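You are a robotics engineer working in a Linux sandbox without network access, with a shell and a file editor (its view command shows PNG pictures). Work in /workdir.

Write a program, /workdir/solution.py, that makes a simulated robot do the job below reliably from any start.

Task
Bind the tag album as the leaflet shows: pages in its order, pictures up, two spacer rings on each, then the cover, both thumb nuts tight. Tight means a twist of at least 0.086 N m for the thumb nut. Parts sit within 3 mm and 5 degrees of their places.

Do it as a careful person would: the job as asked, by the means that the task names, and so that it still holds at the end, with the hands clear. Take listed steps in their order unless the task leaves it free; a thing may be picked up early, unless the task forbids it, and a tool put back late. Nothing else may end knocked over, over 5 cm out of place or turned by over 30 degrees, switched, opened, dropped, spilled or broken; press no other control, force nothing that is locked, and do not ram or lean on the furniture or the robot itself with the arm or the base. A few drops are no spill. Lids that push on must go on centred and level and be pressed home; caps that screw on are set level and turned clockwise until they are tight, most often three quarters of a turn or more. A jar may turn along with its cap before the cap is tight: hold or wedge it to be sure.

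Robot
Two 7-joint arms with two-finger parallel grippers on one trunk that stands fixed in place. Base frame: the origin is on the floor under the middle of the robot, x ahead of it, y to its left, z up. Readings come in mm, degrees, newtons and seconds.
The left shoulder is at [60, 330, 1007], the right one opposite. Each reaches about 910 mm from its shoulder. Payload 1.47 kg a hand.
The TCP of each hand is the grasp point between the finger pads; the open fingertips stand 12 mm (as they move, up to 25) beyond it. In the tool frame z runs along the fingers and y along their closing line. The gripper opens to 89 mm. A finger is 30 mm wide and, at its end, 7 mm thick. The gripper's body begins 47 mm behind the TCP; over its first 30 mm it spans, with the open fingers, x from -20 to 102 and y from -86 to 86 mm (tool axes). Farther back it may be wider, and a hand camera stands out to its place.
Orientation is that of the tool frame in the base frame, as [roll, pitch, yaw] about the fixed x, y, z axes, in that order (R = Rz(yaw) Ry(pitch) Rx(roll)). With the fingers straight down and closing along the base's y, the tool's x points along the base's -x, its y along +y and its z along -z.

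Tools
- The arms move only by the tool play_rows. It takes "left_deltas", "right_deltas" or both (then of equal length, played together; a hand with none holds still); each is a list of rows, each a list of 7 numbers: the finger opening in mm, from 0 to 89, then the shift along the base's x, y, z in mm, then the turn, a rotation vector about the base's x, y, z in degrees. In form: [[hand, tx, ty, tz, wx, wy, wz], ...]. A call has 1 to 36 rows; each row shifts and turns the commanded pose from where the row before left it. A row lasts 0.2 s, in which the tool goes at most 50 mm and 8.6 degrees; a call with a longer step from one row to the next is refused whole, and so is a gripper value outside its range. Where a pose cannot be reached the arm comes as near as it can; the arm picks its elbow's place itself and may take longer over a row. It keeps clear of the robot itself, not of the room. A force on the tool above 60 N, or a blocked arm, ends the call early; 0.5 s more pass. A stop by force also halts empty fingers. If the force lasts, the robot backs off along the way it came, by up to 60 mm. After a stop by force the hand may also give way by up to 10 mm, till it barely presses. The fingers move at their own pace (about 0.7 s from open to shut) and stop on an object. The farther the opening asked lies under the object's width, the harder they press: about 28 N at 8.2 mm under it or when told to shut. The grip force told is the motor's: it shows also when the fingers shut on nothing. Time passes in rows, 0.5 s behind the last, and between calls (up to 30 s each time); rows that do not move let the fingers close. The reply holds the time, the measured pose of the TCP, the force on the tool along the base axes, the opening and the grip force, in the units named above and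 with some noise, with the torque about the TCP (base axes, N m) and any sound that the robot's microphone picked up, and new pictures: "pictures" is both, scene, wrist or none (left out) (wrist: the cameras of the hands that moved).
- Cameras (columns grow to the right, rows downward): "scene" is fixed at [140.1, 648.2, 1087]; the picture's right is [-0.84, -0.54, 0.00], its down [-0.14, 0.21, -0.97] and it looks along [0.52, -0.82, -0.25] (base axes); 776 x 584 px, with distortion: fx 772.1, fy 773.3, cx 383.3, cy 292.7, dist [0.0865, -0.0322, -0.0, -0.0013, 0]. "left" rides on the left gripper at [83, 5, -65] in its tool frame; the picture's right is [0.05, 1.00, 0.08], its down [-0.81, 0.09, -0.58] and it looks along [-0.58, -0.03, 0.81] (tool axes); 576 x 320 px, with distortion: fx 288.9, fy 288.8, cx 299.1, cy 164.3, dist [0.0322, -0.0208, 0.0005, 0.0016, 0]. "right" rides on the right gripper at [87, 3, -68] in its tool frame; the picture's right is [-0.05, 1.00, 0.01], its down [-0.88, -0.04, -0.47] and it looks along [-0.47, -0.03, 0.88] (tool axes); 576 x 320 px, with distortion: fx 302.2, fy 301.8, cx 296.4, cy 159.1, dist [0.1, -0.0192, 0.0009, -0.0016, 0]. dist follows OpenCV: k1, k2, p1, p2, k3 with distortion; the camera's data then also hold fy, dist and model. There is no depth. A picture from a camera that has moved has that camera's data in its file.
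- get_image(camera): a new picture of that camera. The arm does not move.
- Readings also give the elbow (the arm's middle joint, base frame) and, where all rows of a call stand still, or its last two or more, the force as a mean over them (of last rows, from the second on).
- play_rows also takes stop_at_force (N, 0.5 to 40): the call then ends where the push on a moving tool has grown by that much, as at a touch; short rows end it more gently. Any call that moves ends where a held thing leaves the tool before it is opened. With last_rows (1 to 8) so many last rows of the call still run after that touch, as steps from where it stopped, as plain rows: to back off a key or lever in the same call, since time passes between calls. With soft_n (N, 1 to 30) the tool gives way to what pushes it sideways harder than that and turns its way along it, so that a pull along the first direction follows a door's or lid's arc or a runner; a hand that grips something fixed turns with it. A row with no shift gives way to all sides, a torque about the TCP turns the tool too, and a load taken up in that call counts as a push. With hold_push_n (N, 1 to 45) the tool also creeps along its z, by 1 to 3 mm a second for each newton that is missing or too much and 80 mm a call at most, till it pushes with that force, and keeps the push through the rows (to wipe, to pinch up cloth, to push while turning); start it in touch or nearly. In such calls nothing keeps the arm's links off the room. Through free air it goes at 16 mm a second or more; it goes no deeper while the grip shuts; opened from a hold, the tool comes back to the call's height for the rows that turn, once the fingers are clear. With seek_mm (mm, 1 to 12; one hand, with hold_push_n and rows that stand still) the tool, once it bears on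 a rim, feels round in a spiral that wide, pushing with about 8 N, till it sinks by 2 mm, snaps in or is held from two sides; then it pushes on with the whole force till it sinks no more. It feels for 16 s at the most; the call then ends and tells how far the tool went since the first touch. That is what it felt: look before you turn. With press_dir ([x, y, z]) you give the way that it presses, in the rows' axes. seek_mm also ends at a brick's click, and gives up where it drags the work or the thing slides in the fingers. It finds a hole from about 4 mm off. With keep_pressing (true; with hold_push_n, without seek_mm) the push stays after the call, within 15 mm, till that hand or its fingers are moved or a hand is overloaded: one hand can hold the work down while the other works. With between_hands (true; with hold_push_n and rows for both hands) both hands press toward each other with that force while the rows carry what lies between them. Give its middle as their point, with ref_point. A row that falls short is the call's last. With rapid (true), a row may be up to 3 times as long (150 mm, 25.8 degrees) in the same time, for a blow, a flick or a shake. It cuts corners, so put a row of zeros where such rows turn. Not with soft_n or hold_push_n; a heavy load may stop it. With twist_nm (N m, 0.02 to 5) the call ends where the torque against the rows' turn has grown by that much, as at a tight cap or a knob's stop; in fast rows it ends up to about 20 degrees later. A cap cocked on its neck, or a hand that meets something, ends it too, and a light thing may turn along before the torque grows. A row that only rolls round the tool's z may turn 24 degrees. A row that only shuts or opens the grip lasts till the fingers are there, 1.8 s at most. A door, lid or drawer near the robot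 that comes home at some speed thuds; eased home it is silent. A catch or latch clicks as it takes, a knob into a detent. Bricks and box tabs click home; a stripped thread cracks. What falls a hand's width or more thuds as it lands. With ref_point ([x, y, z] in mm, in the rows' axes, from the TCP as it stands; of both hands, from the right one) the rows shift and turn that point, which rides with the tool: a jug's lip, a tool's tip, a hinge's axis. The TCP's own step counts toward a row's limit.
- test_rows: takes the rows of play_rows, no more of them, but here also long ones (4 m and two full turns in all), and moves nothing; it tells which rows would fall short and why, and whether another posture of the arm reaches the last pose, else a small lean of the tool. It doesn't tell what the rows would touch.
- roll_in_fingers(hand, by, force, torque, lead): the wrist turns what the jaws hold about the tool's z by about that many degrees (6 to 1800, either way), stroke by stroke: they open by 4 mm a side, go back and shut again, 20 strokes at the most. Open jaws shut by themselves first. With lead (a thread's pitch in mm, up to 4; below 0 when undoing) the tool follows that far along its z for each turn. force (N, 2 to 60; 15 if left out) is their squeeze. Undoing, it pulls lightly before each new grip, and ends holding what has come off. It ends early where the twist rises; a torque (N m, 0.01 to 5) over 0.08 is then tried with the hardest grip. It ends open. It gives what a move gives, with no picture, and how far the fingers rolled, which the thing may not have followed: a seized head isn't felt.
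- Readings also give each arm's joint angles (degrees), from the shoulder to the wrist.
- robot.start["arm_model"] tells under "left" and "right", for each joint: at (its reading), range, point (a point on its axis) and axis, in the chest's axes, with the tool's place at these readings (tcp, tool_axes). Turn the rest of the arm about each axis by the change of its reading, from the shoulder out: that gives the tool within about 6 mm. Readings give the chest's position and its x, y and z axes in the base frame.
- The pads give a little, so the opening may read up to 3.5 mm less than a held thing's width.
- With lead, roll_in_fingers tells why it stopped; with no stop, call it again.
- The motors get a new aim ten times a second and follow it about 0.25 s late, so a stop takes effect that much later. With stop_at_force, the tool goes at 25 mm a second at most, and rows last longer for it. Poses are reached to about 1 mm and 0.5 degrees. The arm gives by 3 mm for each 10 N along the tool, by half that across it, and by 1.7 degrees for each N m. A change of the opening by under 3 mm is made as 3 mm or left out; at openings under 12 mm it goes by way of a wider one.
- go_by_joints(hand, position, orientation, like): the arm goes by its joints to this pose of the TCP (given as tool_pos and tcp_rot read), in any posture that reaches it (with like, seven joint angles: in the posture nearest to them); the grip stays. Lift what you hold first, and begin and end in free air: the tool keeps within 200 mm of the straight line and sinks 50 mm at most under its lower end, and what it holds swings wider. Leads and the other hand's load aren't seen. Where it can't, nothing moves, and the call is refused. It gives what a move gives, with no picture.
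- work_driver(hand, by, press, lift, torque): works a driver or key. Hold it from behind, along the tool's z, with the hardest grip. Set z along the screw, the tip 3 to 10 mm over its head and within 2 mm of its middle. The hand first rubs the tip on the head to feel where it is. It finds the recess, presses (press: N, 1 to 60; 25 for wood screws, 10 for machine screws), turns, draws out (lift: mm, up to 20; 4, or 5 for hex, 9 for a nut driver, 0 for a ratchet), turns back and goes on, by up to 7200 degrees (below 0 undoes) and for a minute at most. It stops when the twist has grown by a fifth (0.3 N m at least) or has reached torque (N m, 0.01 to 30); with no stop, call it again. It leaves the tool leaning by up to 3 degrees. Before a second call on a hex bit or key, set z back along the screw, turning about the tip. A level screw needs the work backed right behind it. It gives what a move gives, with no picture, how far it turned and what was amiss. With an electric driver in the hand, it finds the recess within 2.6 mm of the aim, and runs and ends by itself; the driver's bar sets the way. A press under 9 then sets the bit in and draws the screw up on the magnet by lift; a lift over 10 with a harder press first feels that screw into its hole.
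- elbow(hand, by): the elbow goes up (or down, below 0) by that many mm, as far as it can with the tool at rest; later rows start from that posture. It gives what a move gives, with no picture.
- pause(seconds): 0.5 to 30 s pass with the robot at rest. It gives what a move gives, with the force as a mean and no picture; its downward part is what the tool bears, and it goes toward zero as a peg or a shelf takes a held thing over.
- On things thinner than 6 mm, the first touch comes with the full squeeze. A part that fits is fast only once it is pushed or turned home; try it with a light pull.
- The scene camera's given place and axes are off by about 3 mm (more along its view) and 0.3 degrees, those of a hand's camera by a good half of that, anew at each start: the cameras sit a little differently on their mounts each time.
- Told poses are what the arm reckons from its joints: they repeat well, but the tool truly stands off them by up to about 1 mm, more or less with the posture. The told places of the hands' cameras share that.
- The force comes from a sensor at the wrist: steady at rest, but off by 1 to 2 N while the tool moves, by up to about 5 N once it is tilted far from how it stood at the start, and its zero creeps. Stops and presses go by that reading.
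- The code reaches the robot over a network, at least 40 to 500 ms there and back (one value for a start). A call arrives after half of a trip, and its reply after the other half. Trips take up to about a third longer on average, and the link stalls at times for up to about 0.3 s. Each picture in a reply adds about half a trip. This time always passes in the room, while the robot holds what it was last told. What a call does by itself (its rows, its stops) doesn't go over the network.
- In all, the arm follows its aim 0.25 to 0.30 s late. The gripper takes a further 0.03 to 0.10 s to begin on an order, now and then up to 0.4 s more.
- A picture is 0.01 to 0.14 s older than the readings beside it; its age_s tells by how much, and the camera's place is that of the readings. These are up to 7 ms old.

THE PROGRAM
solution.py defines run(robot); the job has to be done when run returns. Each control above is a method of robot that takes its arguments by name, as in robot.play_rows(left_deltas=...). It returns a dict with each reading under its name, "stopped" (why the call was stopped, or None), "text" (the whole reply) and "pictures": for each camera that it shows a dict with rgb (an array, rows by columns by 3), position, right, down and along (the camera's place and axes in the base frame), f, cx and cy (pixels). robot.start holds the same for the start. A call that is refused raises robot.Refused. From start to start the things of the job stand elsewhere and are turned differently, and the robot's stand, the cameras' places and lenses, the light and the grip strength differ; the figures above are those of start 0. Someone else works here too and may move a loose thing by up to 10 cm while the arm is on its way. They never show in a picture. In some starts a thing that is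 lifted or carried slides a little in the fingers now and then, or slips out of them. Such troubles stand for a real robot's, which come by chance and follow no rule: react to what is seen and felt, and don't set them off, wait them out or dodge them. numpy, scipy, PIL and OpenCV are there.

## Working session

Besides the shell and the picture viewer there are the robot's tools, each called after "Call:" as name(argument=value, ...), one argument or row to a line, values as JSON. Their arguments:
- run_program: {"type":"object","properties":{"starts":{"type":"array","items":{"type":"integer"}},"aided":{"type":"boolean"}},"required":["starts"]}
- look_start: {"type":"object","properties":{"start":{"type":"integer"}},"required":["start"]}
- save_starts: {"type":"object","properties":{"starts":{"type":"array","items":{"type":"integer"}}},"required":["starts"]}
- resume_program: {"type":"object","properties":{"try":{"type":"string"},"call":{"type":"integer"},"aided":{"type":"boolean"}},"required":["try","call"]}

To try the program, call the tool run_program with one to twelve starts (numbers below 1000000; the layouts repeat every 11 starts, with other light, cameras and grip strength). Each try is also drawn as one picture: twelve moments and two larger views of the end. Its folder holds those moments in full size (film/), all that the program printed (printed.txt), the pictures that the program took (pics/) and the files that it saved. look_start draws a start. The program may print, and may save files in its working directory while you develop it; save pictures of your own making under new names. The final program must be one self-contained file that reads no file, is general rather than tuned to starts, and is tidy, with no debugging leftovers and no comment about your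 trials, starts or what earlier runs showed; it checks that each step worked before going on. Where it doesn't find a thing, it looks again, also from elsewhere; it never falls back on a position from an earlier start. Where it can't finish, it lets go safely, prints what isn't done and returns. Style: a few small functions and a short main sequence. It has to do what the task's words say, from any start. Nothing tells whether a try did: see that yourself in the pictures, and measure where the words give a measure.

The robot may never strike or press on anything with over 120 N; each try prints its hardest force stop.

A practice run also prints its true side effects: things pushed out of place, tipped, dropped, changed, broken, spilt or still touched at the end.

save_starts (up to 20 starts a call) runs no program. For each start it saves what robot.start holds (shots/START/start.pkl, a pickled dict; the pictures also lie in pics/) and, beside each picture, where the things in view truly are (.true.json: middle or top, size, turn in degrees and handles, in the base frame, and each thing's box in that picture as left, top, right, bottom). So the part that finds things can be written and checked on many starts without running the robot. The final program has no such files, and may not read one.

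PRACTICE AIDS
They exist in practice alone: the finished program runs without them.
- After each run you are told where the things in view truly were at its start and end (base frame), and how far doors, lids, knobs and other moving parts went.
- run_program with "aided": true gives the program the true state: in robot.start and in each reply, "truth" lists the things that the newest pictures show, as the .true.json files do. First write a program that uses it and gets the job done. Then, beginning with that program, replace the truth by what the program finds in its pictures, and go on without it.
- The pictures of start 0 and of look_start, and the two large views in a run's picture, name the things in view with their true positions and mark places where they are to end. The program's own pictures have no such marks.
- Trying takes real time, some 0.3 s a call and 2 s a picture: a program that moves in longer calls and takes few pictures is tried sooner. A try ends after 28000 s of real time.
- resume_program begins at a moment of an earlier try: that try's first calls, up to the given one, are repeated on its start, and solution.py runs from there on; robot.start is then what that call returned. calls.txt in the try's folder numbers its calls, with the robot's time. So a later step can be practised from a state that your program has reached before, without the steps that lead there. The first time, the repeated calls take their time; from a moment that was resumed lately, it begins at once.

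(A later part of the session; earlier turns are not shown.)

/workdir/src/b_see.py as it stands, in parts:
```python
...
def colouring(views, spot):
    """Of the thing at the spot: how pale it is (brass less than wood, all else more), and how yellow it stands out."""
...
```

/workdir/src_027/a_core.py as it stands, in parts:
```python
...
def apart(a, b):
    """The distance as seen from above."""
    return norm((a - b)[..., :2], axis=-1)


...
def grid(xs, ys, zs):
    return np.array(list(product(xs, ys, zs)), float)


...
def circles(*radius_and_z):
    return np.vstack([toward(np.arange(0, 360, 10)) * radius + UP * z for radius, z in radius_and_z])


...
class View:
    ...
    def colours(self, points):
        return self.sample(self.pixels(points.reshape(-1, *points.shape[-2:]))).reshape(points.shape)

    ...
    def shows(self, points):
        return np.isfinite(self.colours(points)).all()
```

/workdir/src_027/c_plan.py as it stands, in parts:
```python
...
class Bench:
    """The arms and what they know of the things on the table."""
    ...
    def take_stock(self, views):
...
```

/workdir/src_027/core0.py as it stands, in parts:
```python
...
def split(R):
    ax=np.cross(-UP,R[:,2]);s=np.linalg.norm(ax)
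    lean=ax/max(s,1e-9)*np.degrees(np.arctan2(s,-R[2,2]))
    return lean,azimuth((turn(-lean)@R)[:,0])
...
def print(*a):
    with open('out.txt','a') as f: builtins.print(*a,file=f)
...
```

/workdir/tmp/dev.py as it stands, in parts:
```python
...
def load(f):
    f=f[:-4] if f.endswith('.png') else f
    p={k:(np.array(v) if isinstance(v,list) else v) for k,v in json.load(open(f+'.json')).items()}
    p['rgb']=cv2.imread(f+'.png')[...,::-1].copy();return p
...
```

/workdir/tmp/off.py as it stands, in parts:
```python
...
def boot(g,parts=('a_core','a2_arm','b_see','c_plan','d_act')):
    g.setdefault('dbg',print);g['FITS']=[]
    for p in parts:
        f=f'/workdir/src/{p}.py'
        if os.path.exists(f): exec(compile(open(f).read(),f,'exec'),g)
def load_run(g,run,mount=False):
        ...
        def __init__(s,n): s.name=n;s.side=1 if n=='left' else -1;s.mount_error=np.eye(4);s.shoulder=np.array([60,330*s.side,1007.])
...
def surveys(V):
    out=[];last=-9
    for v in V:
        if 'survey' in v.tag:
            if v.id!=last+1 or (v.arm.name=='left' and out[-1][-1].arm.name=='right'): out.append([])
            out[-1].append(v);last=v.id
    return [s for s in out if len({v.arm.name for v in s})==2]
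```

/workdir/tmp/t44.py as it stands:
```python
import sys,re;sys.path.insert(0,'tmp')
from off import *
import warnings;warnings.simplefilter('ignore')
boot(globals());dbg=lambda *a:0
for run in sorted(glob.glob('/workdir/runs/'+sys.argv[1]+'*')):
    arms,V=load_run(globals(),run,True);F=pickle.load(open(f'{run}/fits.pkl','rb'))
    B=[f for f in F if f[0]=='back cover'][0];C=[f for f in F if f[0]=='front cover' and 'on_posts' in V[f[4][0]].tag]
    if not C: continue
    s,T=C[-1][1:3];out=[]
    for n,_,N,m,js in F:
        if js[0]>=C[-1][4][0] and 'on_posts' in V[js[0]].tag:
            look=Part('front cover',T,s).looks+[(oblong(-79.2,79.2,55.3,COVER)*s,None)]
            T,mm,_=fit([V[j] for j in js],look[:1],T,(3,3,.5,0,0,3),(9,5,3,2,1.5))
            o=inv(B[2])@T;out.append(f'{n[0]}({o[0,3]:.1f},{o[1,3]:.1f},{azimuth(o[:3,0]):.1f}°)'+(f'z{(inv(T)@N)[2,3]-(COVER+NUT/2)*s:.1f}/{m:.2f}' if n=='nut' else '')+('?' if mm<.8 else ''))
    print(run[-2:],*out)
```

```bash
cd /workdir; grep -h "stock" runs/023_start47/out.txt | grep -o "'front cover': array([^)]*)" ; cat > tmp/t79.py <<'E'
"""spots of first surveys: features"""
import sys;sys.path.insert(0,'tmp')
from off import *
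import warnings,re;warnings.simplefilter('ignore')
dbg=lambda *a:None
boot(globals())
def mk(arms):
    b=Bench.__new__(Bench);g=globals();A=g['Arm'];g['Arm']=lambda r,n:arms[n];b.__init__(None);g['Arm']=A;return b
out=[];frp=find_round_parts
def find_round_parts(views,spots,size,wood):
    for spot,clear in spots:
        steep=sorted((v for v in views if v.shows(spot+circles((7,0)))),key=lambda v:norm(v.eye-spot))[:3]
        ims=[v.colours(spot+grid(np.arange(-16,16.1,.5),np.arange(-16,16.1,.5),[0]).reshape(65,65,3))/v.white for v in steep]
        out.append(dict(run=run,spot=spot,clear=clear,col=colouring(views,spot),wood=wood,table=b.table,size=size,ims=np.float16(ims)))
    return frp(views,spots,size,wood)
for run in sorted(sum((glob.glob(f'runs/{r}_start*') for r in sys.argv[2:]),[])):
    run=run[5:];arms,V=load_run(globals(),run,True);b=mk(arms);n=len(out)
    b.take_stock(surveys(V)[0])
    F=pickle.load(open(f'runs/{run}/fits.pkl','rb'))
    for o in out[n:]:
        o['fit']=[(f[0],round(f[3],2),round(f[2][2,3]-b.table,1)) for f in F if f[0] in('ring','nut') and apart(f[2][:3,3],o['spot'])<6][:1]
pickle.dump(out,open(sys.argv[1],'wb'))
E
(python tmp/t79.py tmp/sp1.pkl 027 021 > tmp/o1.txt &  python tmp/t79.py tmp/sp2.pkl 023 022 > tmp/o2.txt; wait); python - <<'E'
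import pickle,numpy as np
np.set_printoptions(precision=2,suppress=True,linewidth=200)
O=pickle.load(open('/workdir/tmp/sp1.pkl','rb'))
for o in O:
    if o['run']=='027_start35': print(o['spot'].round(),round(o['spot'][2]-o['table']),np.array([o['clear'],o['col'][0]/o['wood'],o['col'][1]]),o['fit'])
E
```

```text
'front cover': array([ 886.6 , -200.98,  757.83])
'front cover': array([ 886.79, -200.91,  757.67])
'front cover': array([ 886.49, -201.02,  757.02])
'front cover': array([ 886.78, -200.84,  757.56])
'front cover': array([ 886.76, -201.1 ,  757.28])
[645. 151. 755.] 21 [0.92 0.98 0.36] [('ring', np.float64(0.97), np.float64(16.9))]
[628.  72. 755.] 21 [0.91 0.99 0.32] [('ring', np.float64(1.0), np.float64(17.4))]
[621.  33. 758.] 24 [0.91 1.04 0.31] [('ring', np.float64(0.93), np.float64(17.2))]
[637. 111. 755.] 21 [0.9  0.89 0.39] [('ring', np.float64(1.0), np.float64(16.6))]
[606. 200. 755.] 21 [0.9  1.02 0.33] [('ring', np.float64(1.0), np.float64(16.8))]
[599. 161. 755.] 21 [0.89 1.   0.33] [('ring', np.float64(0.96), np.float64(17.1))]
[590. 122. 755.] 21 [0.87 1.   0.33] [('ring', np.float64(1.0), np.float64(16.8))]
[567.   3. 758.] 24 [0.87 1.12 0.28] []
[582.  82. 758.] 24 [0.86 1.06 0.32] [('ring', np.float64(0.95), np.float64(17.0))]
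[574.  43. 758.] 24 [0.86 1.04 0.33] [('ring', np.float64(0.95), np.float64(16.9))]
[712. -86. 746.] 12 [0.74 0.85 0.37] [('ring', np.float64(0.79), np.float64(8.6))]
[ 735. -180.  761.] 27 [0.7  0.54 0.49] [('nut', np.float64(0.8), np.float64(20.5))]
[761. 403. 752.] 18 [ 0.52  1.38 -0.36] []
[ 753. -241.  749.] 15 [0.47 2.77 0.27] []
[639. 358. 746.] 12 [0.45 1.1  0.22] []
[885. 381. 755.] 21 [0.45 3.29 0.21] []
[773. 340. 752.] 18 [0.45 2.02 0.46] []
[726.  82. 752.] 18 [ 0.45  1.68 -0.  ] []
[843. 437. 752.] 18 [0.45 3.24 0.18] []
[747.  -5. 752.] 18 [0.44 2.61 0.01] []
```

```bash
cd /workdir; cat > tmp/t80.py <<'E'
import sys;sys.path.insert(0,'tmp')
from off import *
import warnings;warnings.simplefilter('ignore')
O=pickle.load(open('tmp/sp1.pkl','rb'))+pickle.load(open('tmp/sp2.pkl','rb'))
a=np.radians(np.arange(0,360,10))
def ringv(im,r): return cv2.remap(np.float32(im),np.float32(np.c_[32+2*r*np.cos(a),32+2*r*np.sin(a)])[None],None,cv2.INTER_LINEAR)[0]
for o in O:
    o['k']=o['fit'][0][0] if o['fit'] and o['fit'][0][1]>.6 else 'x'
    if o['run']=='027_start35' and o['spot'][1]<0 and o['k']=='ring':o['k']='nut'
    o['dz']=o['spot'][2]-np.median([p['spot'][2] for p in O if p['run']==o['run']][:9])
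    g=[np.std(np.log(np.r_[ringv(im,5),ringv(im,6.3)].mean(1)+.05)) for im in o['ims']]
    o['f']=np.array([o['clear'],o['col'][0]/o['wood'],o['col'][1],o['dz'],np.median(g),np.min(g)])
for k in('ring','nut','x'):
    X=np.array([o['f'] for o in O if o['k']==k]);print(k,len(X))
    for n,r in zip('clear pale yellow dz gloss gmin'.split(),np.nanpercentile(X,[0,1,5,50,95,99,100],axis=0).T): print('   ',n,r)
for o in O:
    if o['k']=='nut' and o['f'][1]>.65 or o['k']=='x' and o['clear']>.6 and o['run'][:3] in('022','027') or o['k']=='ring' and o['clear']<.76: print(o['run'],o['k'],o['spot'].round(),o['f'])
E
python tmp/t80.py | head -70
```

```text
ring 377
    clear [0.77 0.83 0.85 0.9  0.93 0.95 0.95]
    pale [0.84 0.89 0.92 1.   1.06 1.09 1.13]
    yellow [-0.03 -0.01  0.02  0.19  0.34  0.39  0.46]
    dz [-3. -3.  0.  0.  3.  3.  3.]
    gloss [0.01 0.01 0.01 0.03 0.05 0.06 0.07]
    gmin [0.   0.01 0.01 0.02 0.04 0.05 0.06]
nut 80
    clear [0.54 0.57 0.59 0.7  0.8  0.81 0.84]
    pale [0.03 0.05 0.08 0.4  0.7  0.76 0.85]
    yellow [0.29 0.3  0.39 0.7  1.58 2.04 2.99]
    dz [-21.   -18.63 -18.    -9.     6.     6.63   9.  ]
    gloss [0.02 0.03 0.03 0.44 0.58 0.6  0.62]
    gmin [0.01 0.02 0.03 0.39 0.53 0.56 0.56]
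x 422
    clear [0.42 0.42 0.42 0.46 0.9  0.93 0.94]
    pale [0.26 0.61 0.81 1.97 3.83 6.01 6.79]
    yellow [-0.9  -0.77 -0.44  0.09  0.46  0.73  0.85]
    dz [-18. -18. -15.  -3.   0.   0.  12.]
    gloss [0.01 0.01 0.02 0.13 0.32 0.41 0.49]
    gmin [0.01 0.01 0.01 0.11 0.31 0.36 0.43]
027_start26 nut [735. 268. 754.] [0.8  0.74 0.85 0.   0.47 0.41]
027_start26 nut [754.  72. 742.] [  0.7    0.74   0.5  -12.     0.44   0.42]
027_start35 x [567.   3. 758.] [0.87 1.12 0.28 3.   0.04 0.02]
027_start35 nut [712. -86. 746.] [ 0.74  0.85  0.37 -9.    0.06  0.05]
027_start40 nut [783. 348. 756.] [ 0.72  0.65  0.39 -6.    0.03  0.03]
027_start41 nut [558. -97. 761.] [ 0.81  0.68  0.45 -6.    0.02  0.01]
027_start42 nut [ 484. -348.  756.] [  0.6    0.7    0.49 -12.     0.36   0.21]
022_start11 x [877. 115. 754.] [ 0.65  0.5   0.6  -6.    0.41  0.38]
022_start13 nut [710. -83. 748.] [ 0.76  0.66  0.4  -6.    0.05  0.02]
022_start19 x [ 559. -107.  760.] [ 0.81  0.81  0.64 -6.    0.03  0.01]
023_start24 nut [712. -86. 748.] [ 0.81  0.65  0.56 -6.    0.03  0.02]
023_start26 nut [754.  71. 742.] [  0.69   0.7    0.47 -12.     0.42   0.41]
```

```bash
cd /workdir; grep -n "THREAD ring.* -9.2" -B9 -A3 runs/027_start35/out.txt | cut -c1-220; grep -l "THREAD.* -7.7\|THREAD.* -6.3" runs/02[0127]_start*/out.txt; python - <<'E'
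import glob,re,numpy as np
np.set_printoptions(precision=2,suppress=True,linewidth=200)
D={}
for f in sorted(glob.glob('runs/02[27]_start*/out.txt')):
    for l in open(f):
        m=re.search(r'BOUND (\w+)[^\[]*\[([^\]]*)\]',l)
        if m: D.setdefault(m[1],[]).append([float(x) for x in m[2].split()])
for n,x in D.items():
    x=np.array(x);print(n,len(x),np.sort(x[:,2])[:5],np.median(x[:,2]),np.sort(x[:,2])[-4:],np.sort(np.hypot(x[:,0],x[:,1]))[-4:])
E
```

```text
153-  98 l thread/probe/settle/play t 211.6 rt 1.1 p [760.3, 103.4, 828.7] F [-0.1, 0.3, 2.9] 0.0 w 16.0 25.8 J [30, 49, -16, 76, 7, 36, 17] 
154-settle [-1.31  0.51 -2.76] [-0.04  0.41  0.17]
155-  99 l thread/probe/settle/play t 212.8 rt 1.1 p [760.1, 103.7, 828.7] F [-0.4, 0.0, 5.9] 0.0 w 16.0 25.7 J [30, 49, -15, 76, 7, 36, 17] 
156-settle [-1.01  0.35 -2.76] [0.24 0.21 0.28]
157-  100 l thread/probe/settle/play t 214.2 rt 1.5 p [759.7, 103.9, 828.5] F [1.5, 0.2, 12.9] 0.0 w 16.0 25.5 J [30, 49, -16, 76, 7, 36, 18] 
158-settle [-0.61  0.07 -2.56] [ 0.05  0.21 -0.69]
159-  101 l thread/probe/settle/play t 215.6 rt 1.5 p [757.9, 103.9, 819.9] F [2.6, -0.5, 14.8] -0.03 w 16.0 25.7 J [30, 50, -15, 76, 7, 37, 17] 
160-settle [ 1.55 -0.01  6.05] [-0.13 -0.79  0.14]
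161-  102 l thread/probe/feel/play t 218.9 rt 3.3 p [756.6, 104.2, 805.7] F [-0.7, 0.2, 2.0] 0.01 w 15.6 23.7 J [30, 51, -15, 76, 7, 35, 17] STOP row 12 (left hand): the force on the tool changed by as muc
162:THREAD ring 0 -9.2
163-lower 22.02230050314415 20.02230050314415 [ 0.23  3.02 28.03]
164-  103 l fetch/lower_home/feel/play t 220.3 rt 1.5 p [757.5, 103.9, 805.7] F [-0.4, 0.1, 1.4] 0.0 w 15.6 23.6 J [30, 52, -15, 76, 7, 35, 17] STOP row 3 (left hand): the force on the tool changed by as much
165-  104 l fetch/lower_home/release/play t 221.5 rt 0.8 p [757.6, 103.9, 805.7] F [0.0, 0.0, 0.7] 0.01 w 24.6 0.0 J [30, 52, -15, 76, 7, 35, 17] 
runs/020_start4/out.txt
runs/022_start13/out.txt
blue 23 [-0.89 -0.49 -0.45 -0.4  -0.29] 0.01 [0.83 0.92 1.   1.38] [1.54 1.56 1.81 2.09]
ring 229 [-4.27 -1.49 -1.46 -1.38 -1.28] -0.04 [1.   1.09 1.2  1.52] [1.31 1.33 1.4  1.65]
orange 23 [-1.89 -1.44 -1.43 -1.25 -0.91] -0.26 [0.66 0.71 0.83 0.97] [1.15 1.21 1.5  1.84]
purple 23 [-1.24 -0.79 -0.74 -0.39 -0.3 ] 0.17 [1.33 1.35 1.4  1.61] [1.13 1.25 1.42 2.03]
yellow 23 [-1.81 -1.63 -0.41 -0.4  -0.38] 0.08 [0.97 1.04 1.11 1.79] [0.97 1.06 1.07 1.11]
red 23 [-0.78 -0.71 -0.49 -0.47 -0.3 ] 0.18 [0.56 0.58 0.98 1.  ] [0.83 0.92 0.94 1.11]
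front 22 [-1.58 -1.12 -0.94 -0.71 -0.7 ] 0.11499999999999999 [0.74 0.75 0.92 1.48] [0.94 1.04 1.11 1.16]
nut 44 [-4.56 -2.87 -2.86 -2.24 -2.02] -0.745 [0.05 0.17 0.21 1.24] [1.88 2.   2.84 3.76]
```

```bash
cd /workdir; cat src/a2_arm.py; cat src/z_dev.py
```

```text
class Arm:
    def __init__(self, robot, name):
        self.robot, self.name, self.reply = robot, name, robot.start
        self.side = 1 if name == "left" else -1
        self.shoulder = np.add(robot.start["chest position"], robot.start["arm_model"][name]["point"][0])
        self.home = pose(self.shoulder + (460, 150 * self.side, 0)) @ attitude(0, 10)
        self.aim, self.grip, self.mount_error = self.tool, self.width, np.eye(4)
        self.mount = inv(self.tool) @ View(self, robot.start["pictures"][name]).told
        self.clear_level = self.held = self.hold = self.taken_at = None

    def read(self, what):
        return np.array(self.reply[f"{self.name}_{what}"], float)

    @property
    def tool(self):
        turn = Rotation.from_euler("xyz", self.read("tcp_rot"), degrees=True)
        return pose(self.read("tool_pos"), turn.as_rotvec(degrees=True))

    @property
    def width(self):
        return float(self.read("width"))

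    @property
    def twist(self):
        return self.read("wrist_torque")[2]

    def outward(self, point):
        return azimuth(point - self.shoulder)

    def distance(self, point):
        return apart(point, self.shoulder)

    def easy(self, point):
        """A pose of the tool at the point that comes easily to the arm."""
        return pose(point) @ attitude(self.outward(point), np.interp(self.distance(point), (600, 850), (10, 35)))

    def posture(self, T):
        """For poses of the tool: how much farther the arm could stretch, and how its wrist is bent and twisted."""
        span = np.einsum("...i,...ij", self.shoulder - T[..., :3, 3], T[..., :3, :3])
        span = span - span * (76, 76, 0) / norm(span[..., :2], axis=-1, keepdims=True) + UP * 246.8
        length = norm(span, axis=-1, keepdims=True)
        elbow = 0.55 * span + T[..., 2, :3] * np.sqrt(np.maximum(298 ** 2 - (0.46 * length) ** 2, 0))
        x, y, z = np.moveaxis(-elbow, -1, 0)
        return 647.5 - length[..., 0], azimuth((z, np.hypot(x, y))), abs(azimuth((x, y)))

    def strain(self, T):
        slack, bend, twist = self.posture(T)
        return ramp(slack, 22, 2) + ramp(bend, 50, 22) + ramp(twist, 112, 155)

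    def wrist_turn(self, T):
        """The heading counted from the middle of the last joint's range."""
        return wrap(lean_and_heading(T)[1] - self.outward(T[:3, 3]))

    def way(self, start, goal, step):
        """Poses from the start to the goal that turn the way round which the wrist can go."""
        ends = [np.r_[T[:3, 3], lean_and_heading(T)[0], self.outward(T[:3, 3]) + self.wrist_turn(T)]
                for T in (start, goal)]
        change = ends[1] - ends[0]
        count = int(max(norm(change[:3]) / step, (norm(change[3:6]) + abs(change[6])) / min(step, 8))) + 1
        return [pose(c[:3], c[3:6]) @ attitude(c[6]) for c in np.linspace(*ends, count + 1)[1:]]

    def play(self, path, pictures="none", **options):
        """Plays a row for each opening and pose of the path; returns whether a stop has ended it."""
        rows = []
        for grip, T in path:
            rows.append(np.r_[grip, (T - self.aim)[:3, 3], turn_of(T @ inv(self.aim))].round(6).tolist())
            self.grip, self.aim = grip, T
        while rows:
            part, rows = rows[:36], rows[36:]
            self.reply = self.robot.play_rows(**{f"{self.name}_deltas": part}, **options,
                                              pictures="none" if rows else pictures)
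            if self.held and part[-1][0] < self.held.width and not -8 < self.width - self.held.width < 3:
                lost, self.held, self.aim = self.held, None, self.tool
                raise Trouble(f"the {lost.name} is not in the hand")
            if self.reply["stopped"] or "out of reach" in self.reply["text"]:
                self.aim = self.tool
                if not (self.reply["stopped"] and options.keys() & {"stop_at_force", "twist_nm"}):
                    raise Trouble(f"the {self.name} arm was stopped on its way")
                return True
        if norm((self.aim - self.tool)[:3, 3]) > 4:
            self.aim = self.tool
        return False

    def move(self, *goals, grip=None, step=35, rest=0, **options):
        grip, poses = self.grip if grip is None else float(np.clip(grip, 0, 89)), [self.aim]
        for goal in goals:
            poses += self.way(poses[-1], goal, step)
        return self.play([(grip, T) for T in poses[1:] + poses[-1:] * max(rest, not goals)], **options)

    @property
    def wound_up(self):
        return abs(self.read("joint angles")[2]) > 55

    def go_home(self):
        """Goes out of the way, in the end by the joints, into the posture with the elbow up."""
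        if self.clear_level:
            with suppress(Trouble):
                self.move(*self.route(self.home))
        at, turn = self.home[:3, 3], Rotation.from_matrix(self.home[:3, :3]).as_euler("xyz", degrees=True)
        like = np.array([-self.side * self.outward(at), 15, 0, 105, 0, 60, self.side * self.wrist_turn(self.home)])
        self.reply = self.robot.go_by_joints(hand=self.name, position=at.tolist(), orientation=turn.tolist(),
                                             like=like.tolist())
        self.aim = self.home

    def hovering(self, T):
        """The pose, raised till the hand and what it holds are clear above all things, and drawn into reach."""
        points = hand_points(self.grip)
        if self.held:
            points = np.r_[points, carry(self.hold, self.held.body)]
        T = raised(T, max(self.clear_level - carry(T, points)[:, 2].min(), 0))
        return pose(toward(self.outward(T[:3, 3])) * min(self.posture(T)[0] - 10, 0)) @ T

    def route(self, goal):
        """Poses that lead up, across and down to the goal."""
        if norm((goal - self.aim)[:2, 3]) < 8 and norm(turn_of(goal @ inv(self.aim))) < 6:
            return [goal]
        start, end = self.hovering(self.aim), self.hovering(goal)
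        return [start, *map(self.hovering, self.way(start, end, 35)[2:-1:3]), end, goal]

    def settle(self, goal, point):
        """Comes down onto the goal, and again with a better aim, till the point that rides with the tool is right."""
        self.move(*self.route(raised(goal, 4)))
        aim = goal
        for _ in range(4):
            self.move(raised(aim, 4), aim, step=4.5, rest=1)
            miss = goal @ inv(self.tool)
            dbg('settle', carry(miss, point) - point, turn_of(miss))
            if norm((carry(miss, point) - point) * (1, 1, 0.4)) < 0.45:
                return
            aim = miss @ aim

    def feel(self, shift, step=1.5):
        """Moves on gently; returns how far short of the whole shift a touch has stopped it."""
        goal = pose(shift) @ self.tool
        self.move(pose(shift) @ self.aim, step=step, stop_at_force=3)
        return (goal - self.tool)[:3, 3] @ shift / norm(shift) if self.reply["stopped"] else 0

    def press(self, T):
        """Keeps the fingertips pressed on what they touch in the pose, without pushing it aside."""
        self.move(*self.route(raised(T, 10)))
        self.move(raised(T, 4), step=2, rest=3)
        spot, push = self.tool[:3, 3], dict(hold_push_n=6, press_dir=[0, 0, -1], keep_pressing=True)
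        self.move(rest=6, **push)
        if abs(self.tool - T)[2, 3] > 8:
            raise Trouble(f"there is nothing under the {self.name} hand")
        for _ in range(2):
            self.move(pose((spot - self.tool[:3, 3]) * (1, 1, 0)) @ self.aim, step=3, rest=3, **push)

    def rise(self):
        self.move(raised(self.aim, 15), step=5)
        self.move(self.hovering(self.aim))

    def look(self, *goals, **options):
        self.move(*goals, rest=4, pictures="wrist", **options)
        return View(self, self.reply["pictures"][self.name])

    def sighting(self, point, T, ray):
        """The pose, shifted sideways till the camera sees the point along the ray of the tool frame."""
        eye = (T @ self.mount @ self.mount_error)[:3, 3]
        return pose(point - on_level(eye, eye + T[:3, :3] @ ray, point[2])) @ T

    def unseen(self, points, T, opening, screens):
        """The share of the points that would be outside the picture or hidden, with the tool in that pose."""
        view = View(self, self.robot.start["pictures"][self.name])
        view.tool, view.told, view.opening = T, T @ self.mount, opening
        view.hide(*screens)
        if self.held:
            view.hide(carry(T @ self.hold, self.held.body * 1.05))
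        return np.isnan(view.colours(points)).mean()

    def study(self, points, T, grip=None, screens=()):
        """Two views of the points with the tool turned as in the pose, so that the arm's own errors cancel there."""
        rays = grid(np.linspace(-0.2, -0.95, 6), np.linspace(-0.9, 0.9, 13), [1])
        poses = np.array([self.sighting(points.mean(0), self.hovering(T), ray) for ray in rays])
        steep = -rays @ T[2, :3] / norm(rays, axis=1)
        cost = self.strain(poses) + ramp(steep, 1, 0.3) + ramp(norm(rays - (-0.43, 0, 1), axis=1), 0, 2)
        cost += [TOO_COSTLY * self.unseen(points, T, grip or self.width, screens) for T in poses]
        pairs = cost + cost[:, None] + ramp(norm(rays - rays[:, None], axis=2), 0.7, 0)
        chosen = poses[list(np.unravel_index(pairs.argmin(), pairs.shape))]
        dbg('study', *rays[list(np.unravel_index(pairs.argmin(), pairs.shape))], pairs.min())
        return [self.look(*self.route(T), grip=grip).hide(*screens)
                for T in sorted(chosen, key=lambda T: norm(T - self.aim))]


# ================================================================ DEV HARNESS
import pickle, builtins, time, traceback, sys
np.set_printoptions(precision=2,suppress=True,linewidth=220)
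FITS=[];LOG=[];VIEWS=[];NPIC={'left':0,'right':0}
def dbg(*a):
    with open('out.txt','a') as f: builtins.print(*a,file=f)
def _stack():
    f=sys._getframe(2);n=[]
    while f and f.f_code.co_name!='run':
        if f.f_code.co_name[0] not in '<_' and f.f_code.co_name not in('move','call'): n.append(f.f_code.co_name)
        f=f.f_back
    return '/'.join(n[::-1][-4:])
class Spy:
    def __init__(s,r): s.r=r;s.start=r.start;s.Refused=r.Refused
    def __getattr__(s,n):
        def call(**k):
            t0=time.time();r=getattr(s.r,n)(**k);t0=time.time()-t0
            h=k.get('hand') or ('left' if 'left_deltas' in k else 'right')
            for c,p in r.get('pictures',{}).items():
                if c in NPIC: NPIC[c]+=1;p['index']=NPIC[c]
            LOG.append(1)
            if h+'_tool_pos' in r:
                ex=[f'{a}: {v}' for a,v in r.items() if not a.startswith(('left_','right_','chest','pictures','stopped')) and 'allow' not in a and a not in('t','text','truth')]
                dbg(' ',len(LOG),h[0],_stack(),'t',r['t'],'rt',round(t0,1),'p',r[h+'_tool_pos'],'F',r[h+'_wrist_force'],r[h+'_wrist_torque'][2],'w',r[h+'_width'],r[h+'_grip_force'],'J',[round(j) for j in r[h+'_joint angles']],('STOP '+r['stopped'][11:70]) if r['stopped'] else '',*['!!'+e for e in ex])
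            if r.get('truth'): s.truth=r['truth']
            return r
        return call
_vi=View.__init__
def _view_init(s,arm,picture):
    _vi(s,arm,picture);s.id=len(VIEWS)
    if len(VIEWS)>1 and 'index' not in picture: return
    VIEWS.append(dict(arm=arm,tool=arm.tool,width=arm.width,call=len(LOG),tag=_stack(),truth=arm.reply.get('truth'),picture={k:v for k,v in picture.items() if k!='rgb'}))
View.__init__=_view_init
QUICK=False;DROP=0;PARTS=18
_play=Arm.play;STROKES=[]
def _play2(s,path,**k):
    if DROP and s.held and (s.held.name!='ring' or RNG.random()<.25) and ('study' in _stack() or 'take' in _stack()) and RNG.random()<DROP*(.3 if 'take' in _stack() else 1):
        i=RNG.integers(len(path));dbg('DROPPING',s.held.name,path[i][1][:3,3].round())
        path=path[:i+1]+[(s.held.width+6,T) for _,T in (path[i:]+path[-1:]*2)[:2]];path+=[(s.held.width-10,path[-1][1])]
    h=lean_and_heading(s.aim)[1];r=_play(s,path,**k)
    if 'twist_nm' in k and 'rapid' in k:
        STROKES.append(f"{k['twist_nm']:.2f}@{wrap(h-lean_and_heading(s.aim)[1]):.0f}" if r else '')
        return r or QUICK and len(STROKES)>1
    return r
Arm.play=_play2
_tighten=tighten
def tighten(*a):
    try: _tighten(*a)
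    finally: dbg('TIGHT',*[f'{i}:{s}' for i,s in enumerate(STROKES) if s],len(STROKES));STROKES.clear()
_steps=steps
def steps(size):
    for n,p in list(_steps(size))[:PARTS]: yield n,raised(p,5*(QUICK and n=='nut'))
_run=run
def run(robot):
    global RNG
    t=time.time();RNG=np.random.default_rng(int(robot.start['pictures']['left']['rgb'].sum()))
    try: _run(Spy(robot))
    except Exception: dbg(traceback.format_exc());builtins.print('CRASH',traceback.format_exc()[-300:])
    dbg('real',time.time()-t,'cpu',time.process_time())
    pickle.dump(FITS,open('fits.pkl','wb'))
    pickle.dump([dict(v,arm=v['arm'].name,mount_error=v['arm'].mount_error) for v in VIEWS],open('views.pkl','wb'))
```

```bash
cd /workdir; python - <<'E'
import glob,re,numpy as np
R=[]
for f in sorted(glob.glob('runs/02[27]_start*/out.txt')):
    base=None
    for l in open(f):
        m=re.match(r' +(\d+) . (\S+) t .* F \[([^\]]*)\]',l)
        if m:
            F=np.array(eval(m[3]))
            if 'settle' in m[2]:
                if base is None: base=F
                else: R.append((round(np.linalg.norm(F-base),1),f[5:16],m[1],m[2][:12]))
            else: base=None
print(len(R),sorted(R)[-12:])
E
grep -h "BOUND nut" runs/027_start*/out.txt | cut -c10-32 | tr '\n' ' '; grep -h TIGHT runs/027_start*/out.txt | cut -c6-60 | tr '\n' ';'; python tmp/t44.py 027 | cut -c1-150
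```

```text
2998 [(np.float64(1.2), '027_start37', '132', 'grasp/reach/'), (np.float64(1.2), '027_start41', '437', 'grasp/reach/'), (np.float64(1.3), '022_start13', '114', 'grasp/reach/'), (np.float64(1.3), '022_start13', '116', 'grasp/reach/'), (np.float64(1.3), '022_start16', '299', 'thread/probe'), (np.float64(1.4), '027_start39', '104', 'grasp/reach/'), (np.float64(1.5), '022_start13', '115', 'grasp/reach/'), (np.float64(1.5), '027_start37', '377', 'thread/probe'), (np.float64(2.9), '027_start35', '98', 'thread/probe'), (np.float64(5.9), '027_start35', '99', 'thread/probe'), (np.float64(13.0), '027_start35', '100', 'thread/probe'), (np.float64(15.1), '027_start35', '101', 'thread/probe')]
 [-0.9  -0.56  1.24] [-  [-0.32 -0.03 -0.03] [   [-1.39 -0.43 -1.58] [-  [-0.17  0.37 -0.19] [   [-0.76  0.34 -0.82] [   [-1.38  0.69 -0.77] [   [-0.36  1.04 -0.39] [-  [-0.8   0.64 -1.04] [-  [-0.37  0.05 -1.04] [-  [-1.38  0.76 -1.07] [-  [-0.53  0.05 -1.46] [-  [-0.22  0.6  -0.84] [   [-1.21  0.05 -0.2 ] [0  [-0.54  0.49 -0.17] [-  [-0.74  0.88 -0.59] [-  [-0.45  0.37 -0.31] [   [-0.47  1.82 -0.58] [-  [-0.1  -0.24 -0.06] [   [-1.25  0.37 -2.02] [   [-2.75 -0.69  0.17] [-  [-1.25  0.11 -0.19] [-  [-0.73 -0.37 -0.76] [-  [-0.71  0.02 -1.33] [   42:0.04@56 43:0.07@12 44; 28:0.18@50 29:0.17@51 30; 30:0.18@27 31:0.12@2 32; 23:0.10@46 24:0.23@29 25; 22:0.13@95 23:0.12@5 24; 25:0.18@99 27;eturn stroke(max(idle + TIGHT - arm.twist, 0.04)); 0:0.11@54 1:0.13@11 2:0.14@99 3; 1:0.15@11 23:0.16@99 24:0.13@99 25; 26:0.06@88 27:0.04@7 28; 1:0.12@14 26:0.11@93 27:0.09@6 28; 17:0.10@0 36:0.04@22 37:0.06@10 38; 25:0.10@86 26:0.10@3 27; 15; 30:0.16@57 31:0.15@16 32; 34:0.12@77 35:0.13@78 36; 26:0.09@47 27:0.09@21 28; 23:0.10@72 24:0.08@30 25; 30:0.04@1 32:0.05@0 33:0.10@4 34; 28:0.10@97 29:0.10@6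 30; 24:0.09@100 25:0.12@2 26; 2:0.12@80 24:0.14@8 25:0.14@8 26; 36:0.08@51 37:0.06@7 38; 27:0.10@17 28:0.13@9 29; 28:0.08@22 29:0.08@23 30; 27:0.11@97 28:0.08@3 29;
```

```bash
cd /workdir; cat > tmp/t81.py <<'E'
"""last strokes of each tightening: torque after regrip > torque after stroke"""
import glob,re,sys
for f in sorted(glob.glob(f'runs/{sys.argv[1]}*/out.txt')):
    S=[]
    for l in open(f):
        m=re.match(r' +(\d+) (.) (\S+) t .* F \[([^\]]*)\] (\S+) w (\S+) (\S+) J \[([^\]]*)\] ?(STOP)?',l)
        if m and ('resists' in m[3] or 'idle' in m[3] or 'stroke' in m[3]): S.append(m)
        if l.startswith('TIGHT'):
            idle=[m[5] for m in S if 'idle' in m[3]]
            print(f.split('/')[1][4:],S[-1][1],S[-1][2],'idle',*idle,'|',''.join(('>' if 'stroke' in m[3] else '  ')+f'{float(m[5])*100:.0f}'+('*' if m[9] else '') for m in S[-12:]),'| grip',S[-1][7],l[5:60].strip());S=[]
E
python tmp/t81.py 027
```

```text
start26 585 l idle 0.05 0.04 |   8>9  8>11  8>12  10>10  12>6*  9>2* | grip 24.3 42:0.04@56 43:0.07@12 44
start26 714 l idle 0.1 0.01 |   4>8  6>8  4>27  5>22  3>6*  4>9* | grip 28.1 28:0.18@50 29:0.17@51 30
start33 643 l idle 0.08 0.04 |   5>10  3>9  3>11  7>17  1>5*  7>-3* | grip 24.8 30:0.18@27 31:0.12@2 32
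start34 487 l idle 0.02 -0.02 |   0>1  -1>2  1>3  3>5  3>-6*  -10>-5* | grip 26.1 23:0.10@46 24:0.23@29 25
start34 596 l idle 0.02 -0.04 |   -1>1  -1>3  1>1  0>0  0>1*  1>-5* | grip 27.3 22:0.13@95 23:0.12@5 24
start35 647 l idle 0.03 -0.01 |   -1>1  -1>0  -2>2  -4>17*  -2>15  -1>-4* | grip 3.2 25:0.18@99 27
start35 706 l idle 0.02 -0.01 | >1*  2  -1  0>-4*  -1>14* | grip 24.4 0:0.11@54 1:0.13@11 2:0.14@99 3
start35 861 l idle 0.05 -0.05 |   -1>2  0>1  1>-1  -2>14  0>11*  3>12* | grip 26.4 1:0.15@11 23:0.16@99 24:0.13@99 25
start36 616 l idle 0.02 0.02 |   5>0  3>-1  5>1  7>5  7>-4*  11>-1* | grip 26.6 26:0.06@88 27:0.04@7 28
start36 727 l idle 0.04 0.0 |   5>-1  5>0  7>-5  6>-4  4>-2*  6>1* | grip 25.9 1:0.12@14 26:0.11@93 27:0.09@6 28
start37 554 l idle -0.04 -0.06 |   -2>-3  -1>1  -1>-2  2>-1  3>-8*  1>-5* | grip 21.3 17:0.10@0 36:0.04@22 37:0.06@10 38
start37 669 l idle -0.04 -0.02 |   -2>-5  -1>-5  -3>-4  -4>-2  -1>-5*  -1>-4* | grip 22.4 25:0.10@86 26:0.10@3 27
start38 726 l idle -0.02 -0.04 | >-2  -5>-3  -3>-1  -5>-4  -4>-2  -3>1  -1 | grip 0.9 15
start38 848 l idle -0.01 -0.06 |   -3>3  -5>3  -5>4  -5>7  -6>2*  -5>-2* | grip 26.8 30:0.16@57 31:0.15@16 32
start38 980 l idle -0.02 -0.05 |   -2>-3  0>-3  -2>1  -3>-2  -3>0*  -4>0* | grip 24.6 34:0.12@77 35:0.13@78 36
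start39 541 l idle 0.02 -0.02 |   1>2  0>2  0>4  2>8  4>-4*  4>-4* | grip 27.6 26:0.09@47 27:0.09@21 28
start39 650 l idle 0.0 -0.01 |   1>3  2>3  1>4  1>2  1>-3*  3>3* | grip 25.6 23:0.10@72 24:0.08@30 25
start40 620 l idle -0.02 0.03 |   5>4  6>11  10>1*  6>13  9>3*  4>3* | grip 23.3 30:0.04@1 32:0.05@0 33:0.10@4 34
start40 740 l idle -0.01 0.04 |   6>-3  6>-4  5>-3  6>-1  5>-3*  5>3* | grip 22.8 28:0.10@97 29:0.10@6 30
start41 661 l idle -0.07 -0.09 |   -7>-5  -6>-3  -5>-2  -4>-1  -5>2*  -8>-7* | grip 20.6 24:0.09@100 25:0.12@2 26
start41 772 l idle -0.03 -0.11 |   -5>-11  -7>-8  -7>-7  -9>13  -6>-7*  -6>-5* | grip 21.2 2:0.12@80 24:0.14@8 25:0.14@8 26
start42 534 l idle 0.03 0.03 |   5>7  4>4  6>5  5>2  6>-1*  8>2* | grip 24.6 36:0.08@51 37:0.06@7 38
start42 695 l idle 0.03 0.03 |   3>4  3>2  4>2  4>5  4>3*  1>0* | grip 25.8 27:0.10@17 28:0.13@9 29
start43 607 l idle -0.02 -0.07 |   -2>-6  -2>-5  -1>-5  -1>-1  1>-9*  1>-8* | grip 27.9 28:0.08@22 29:0.08@23 30
start43 737 l idle -0.04 0.0 |   -1>-3  1>-4  -1>-3  2>-2  0>-3*  3>-1* | grip 27.9 27:0.11@97 28:0.08@3 29
```

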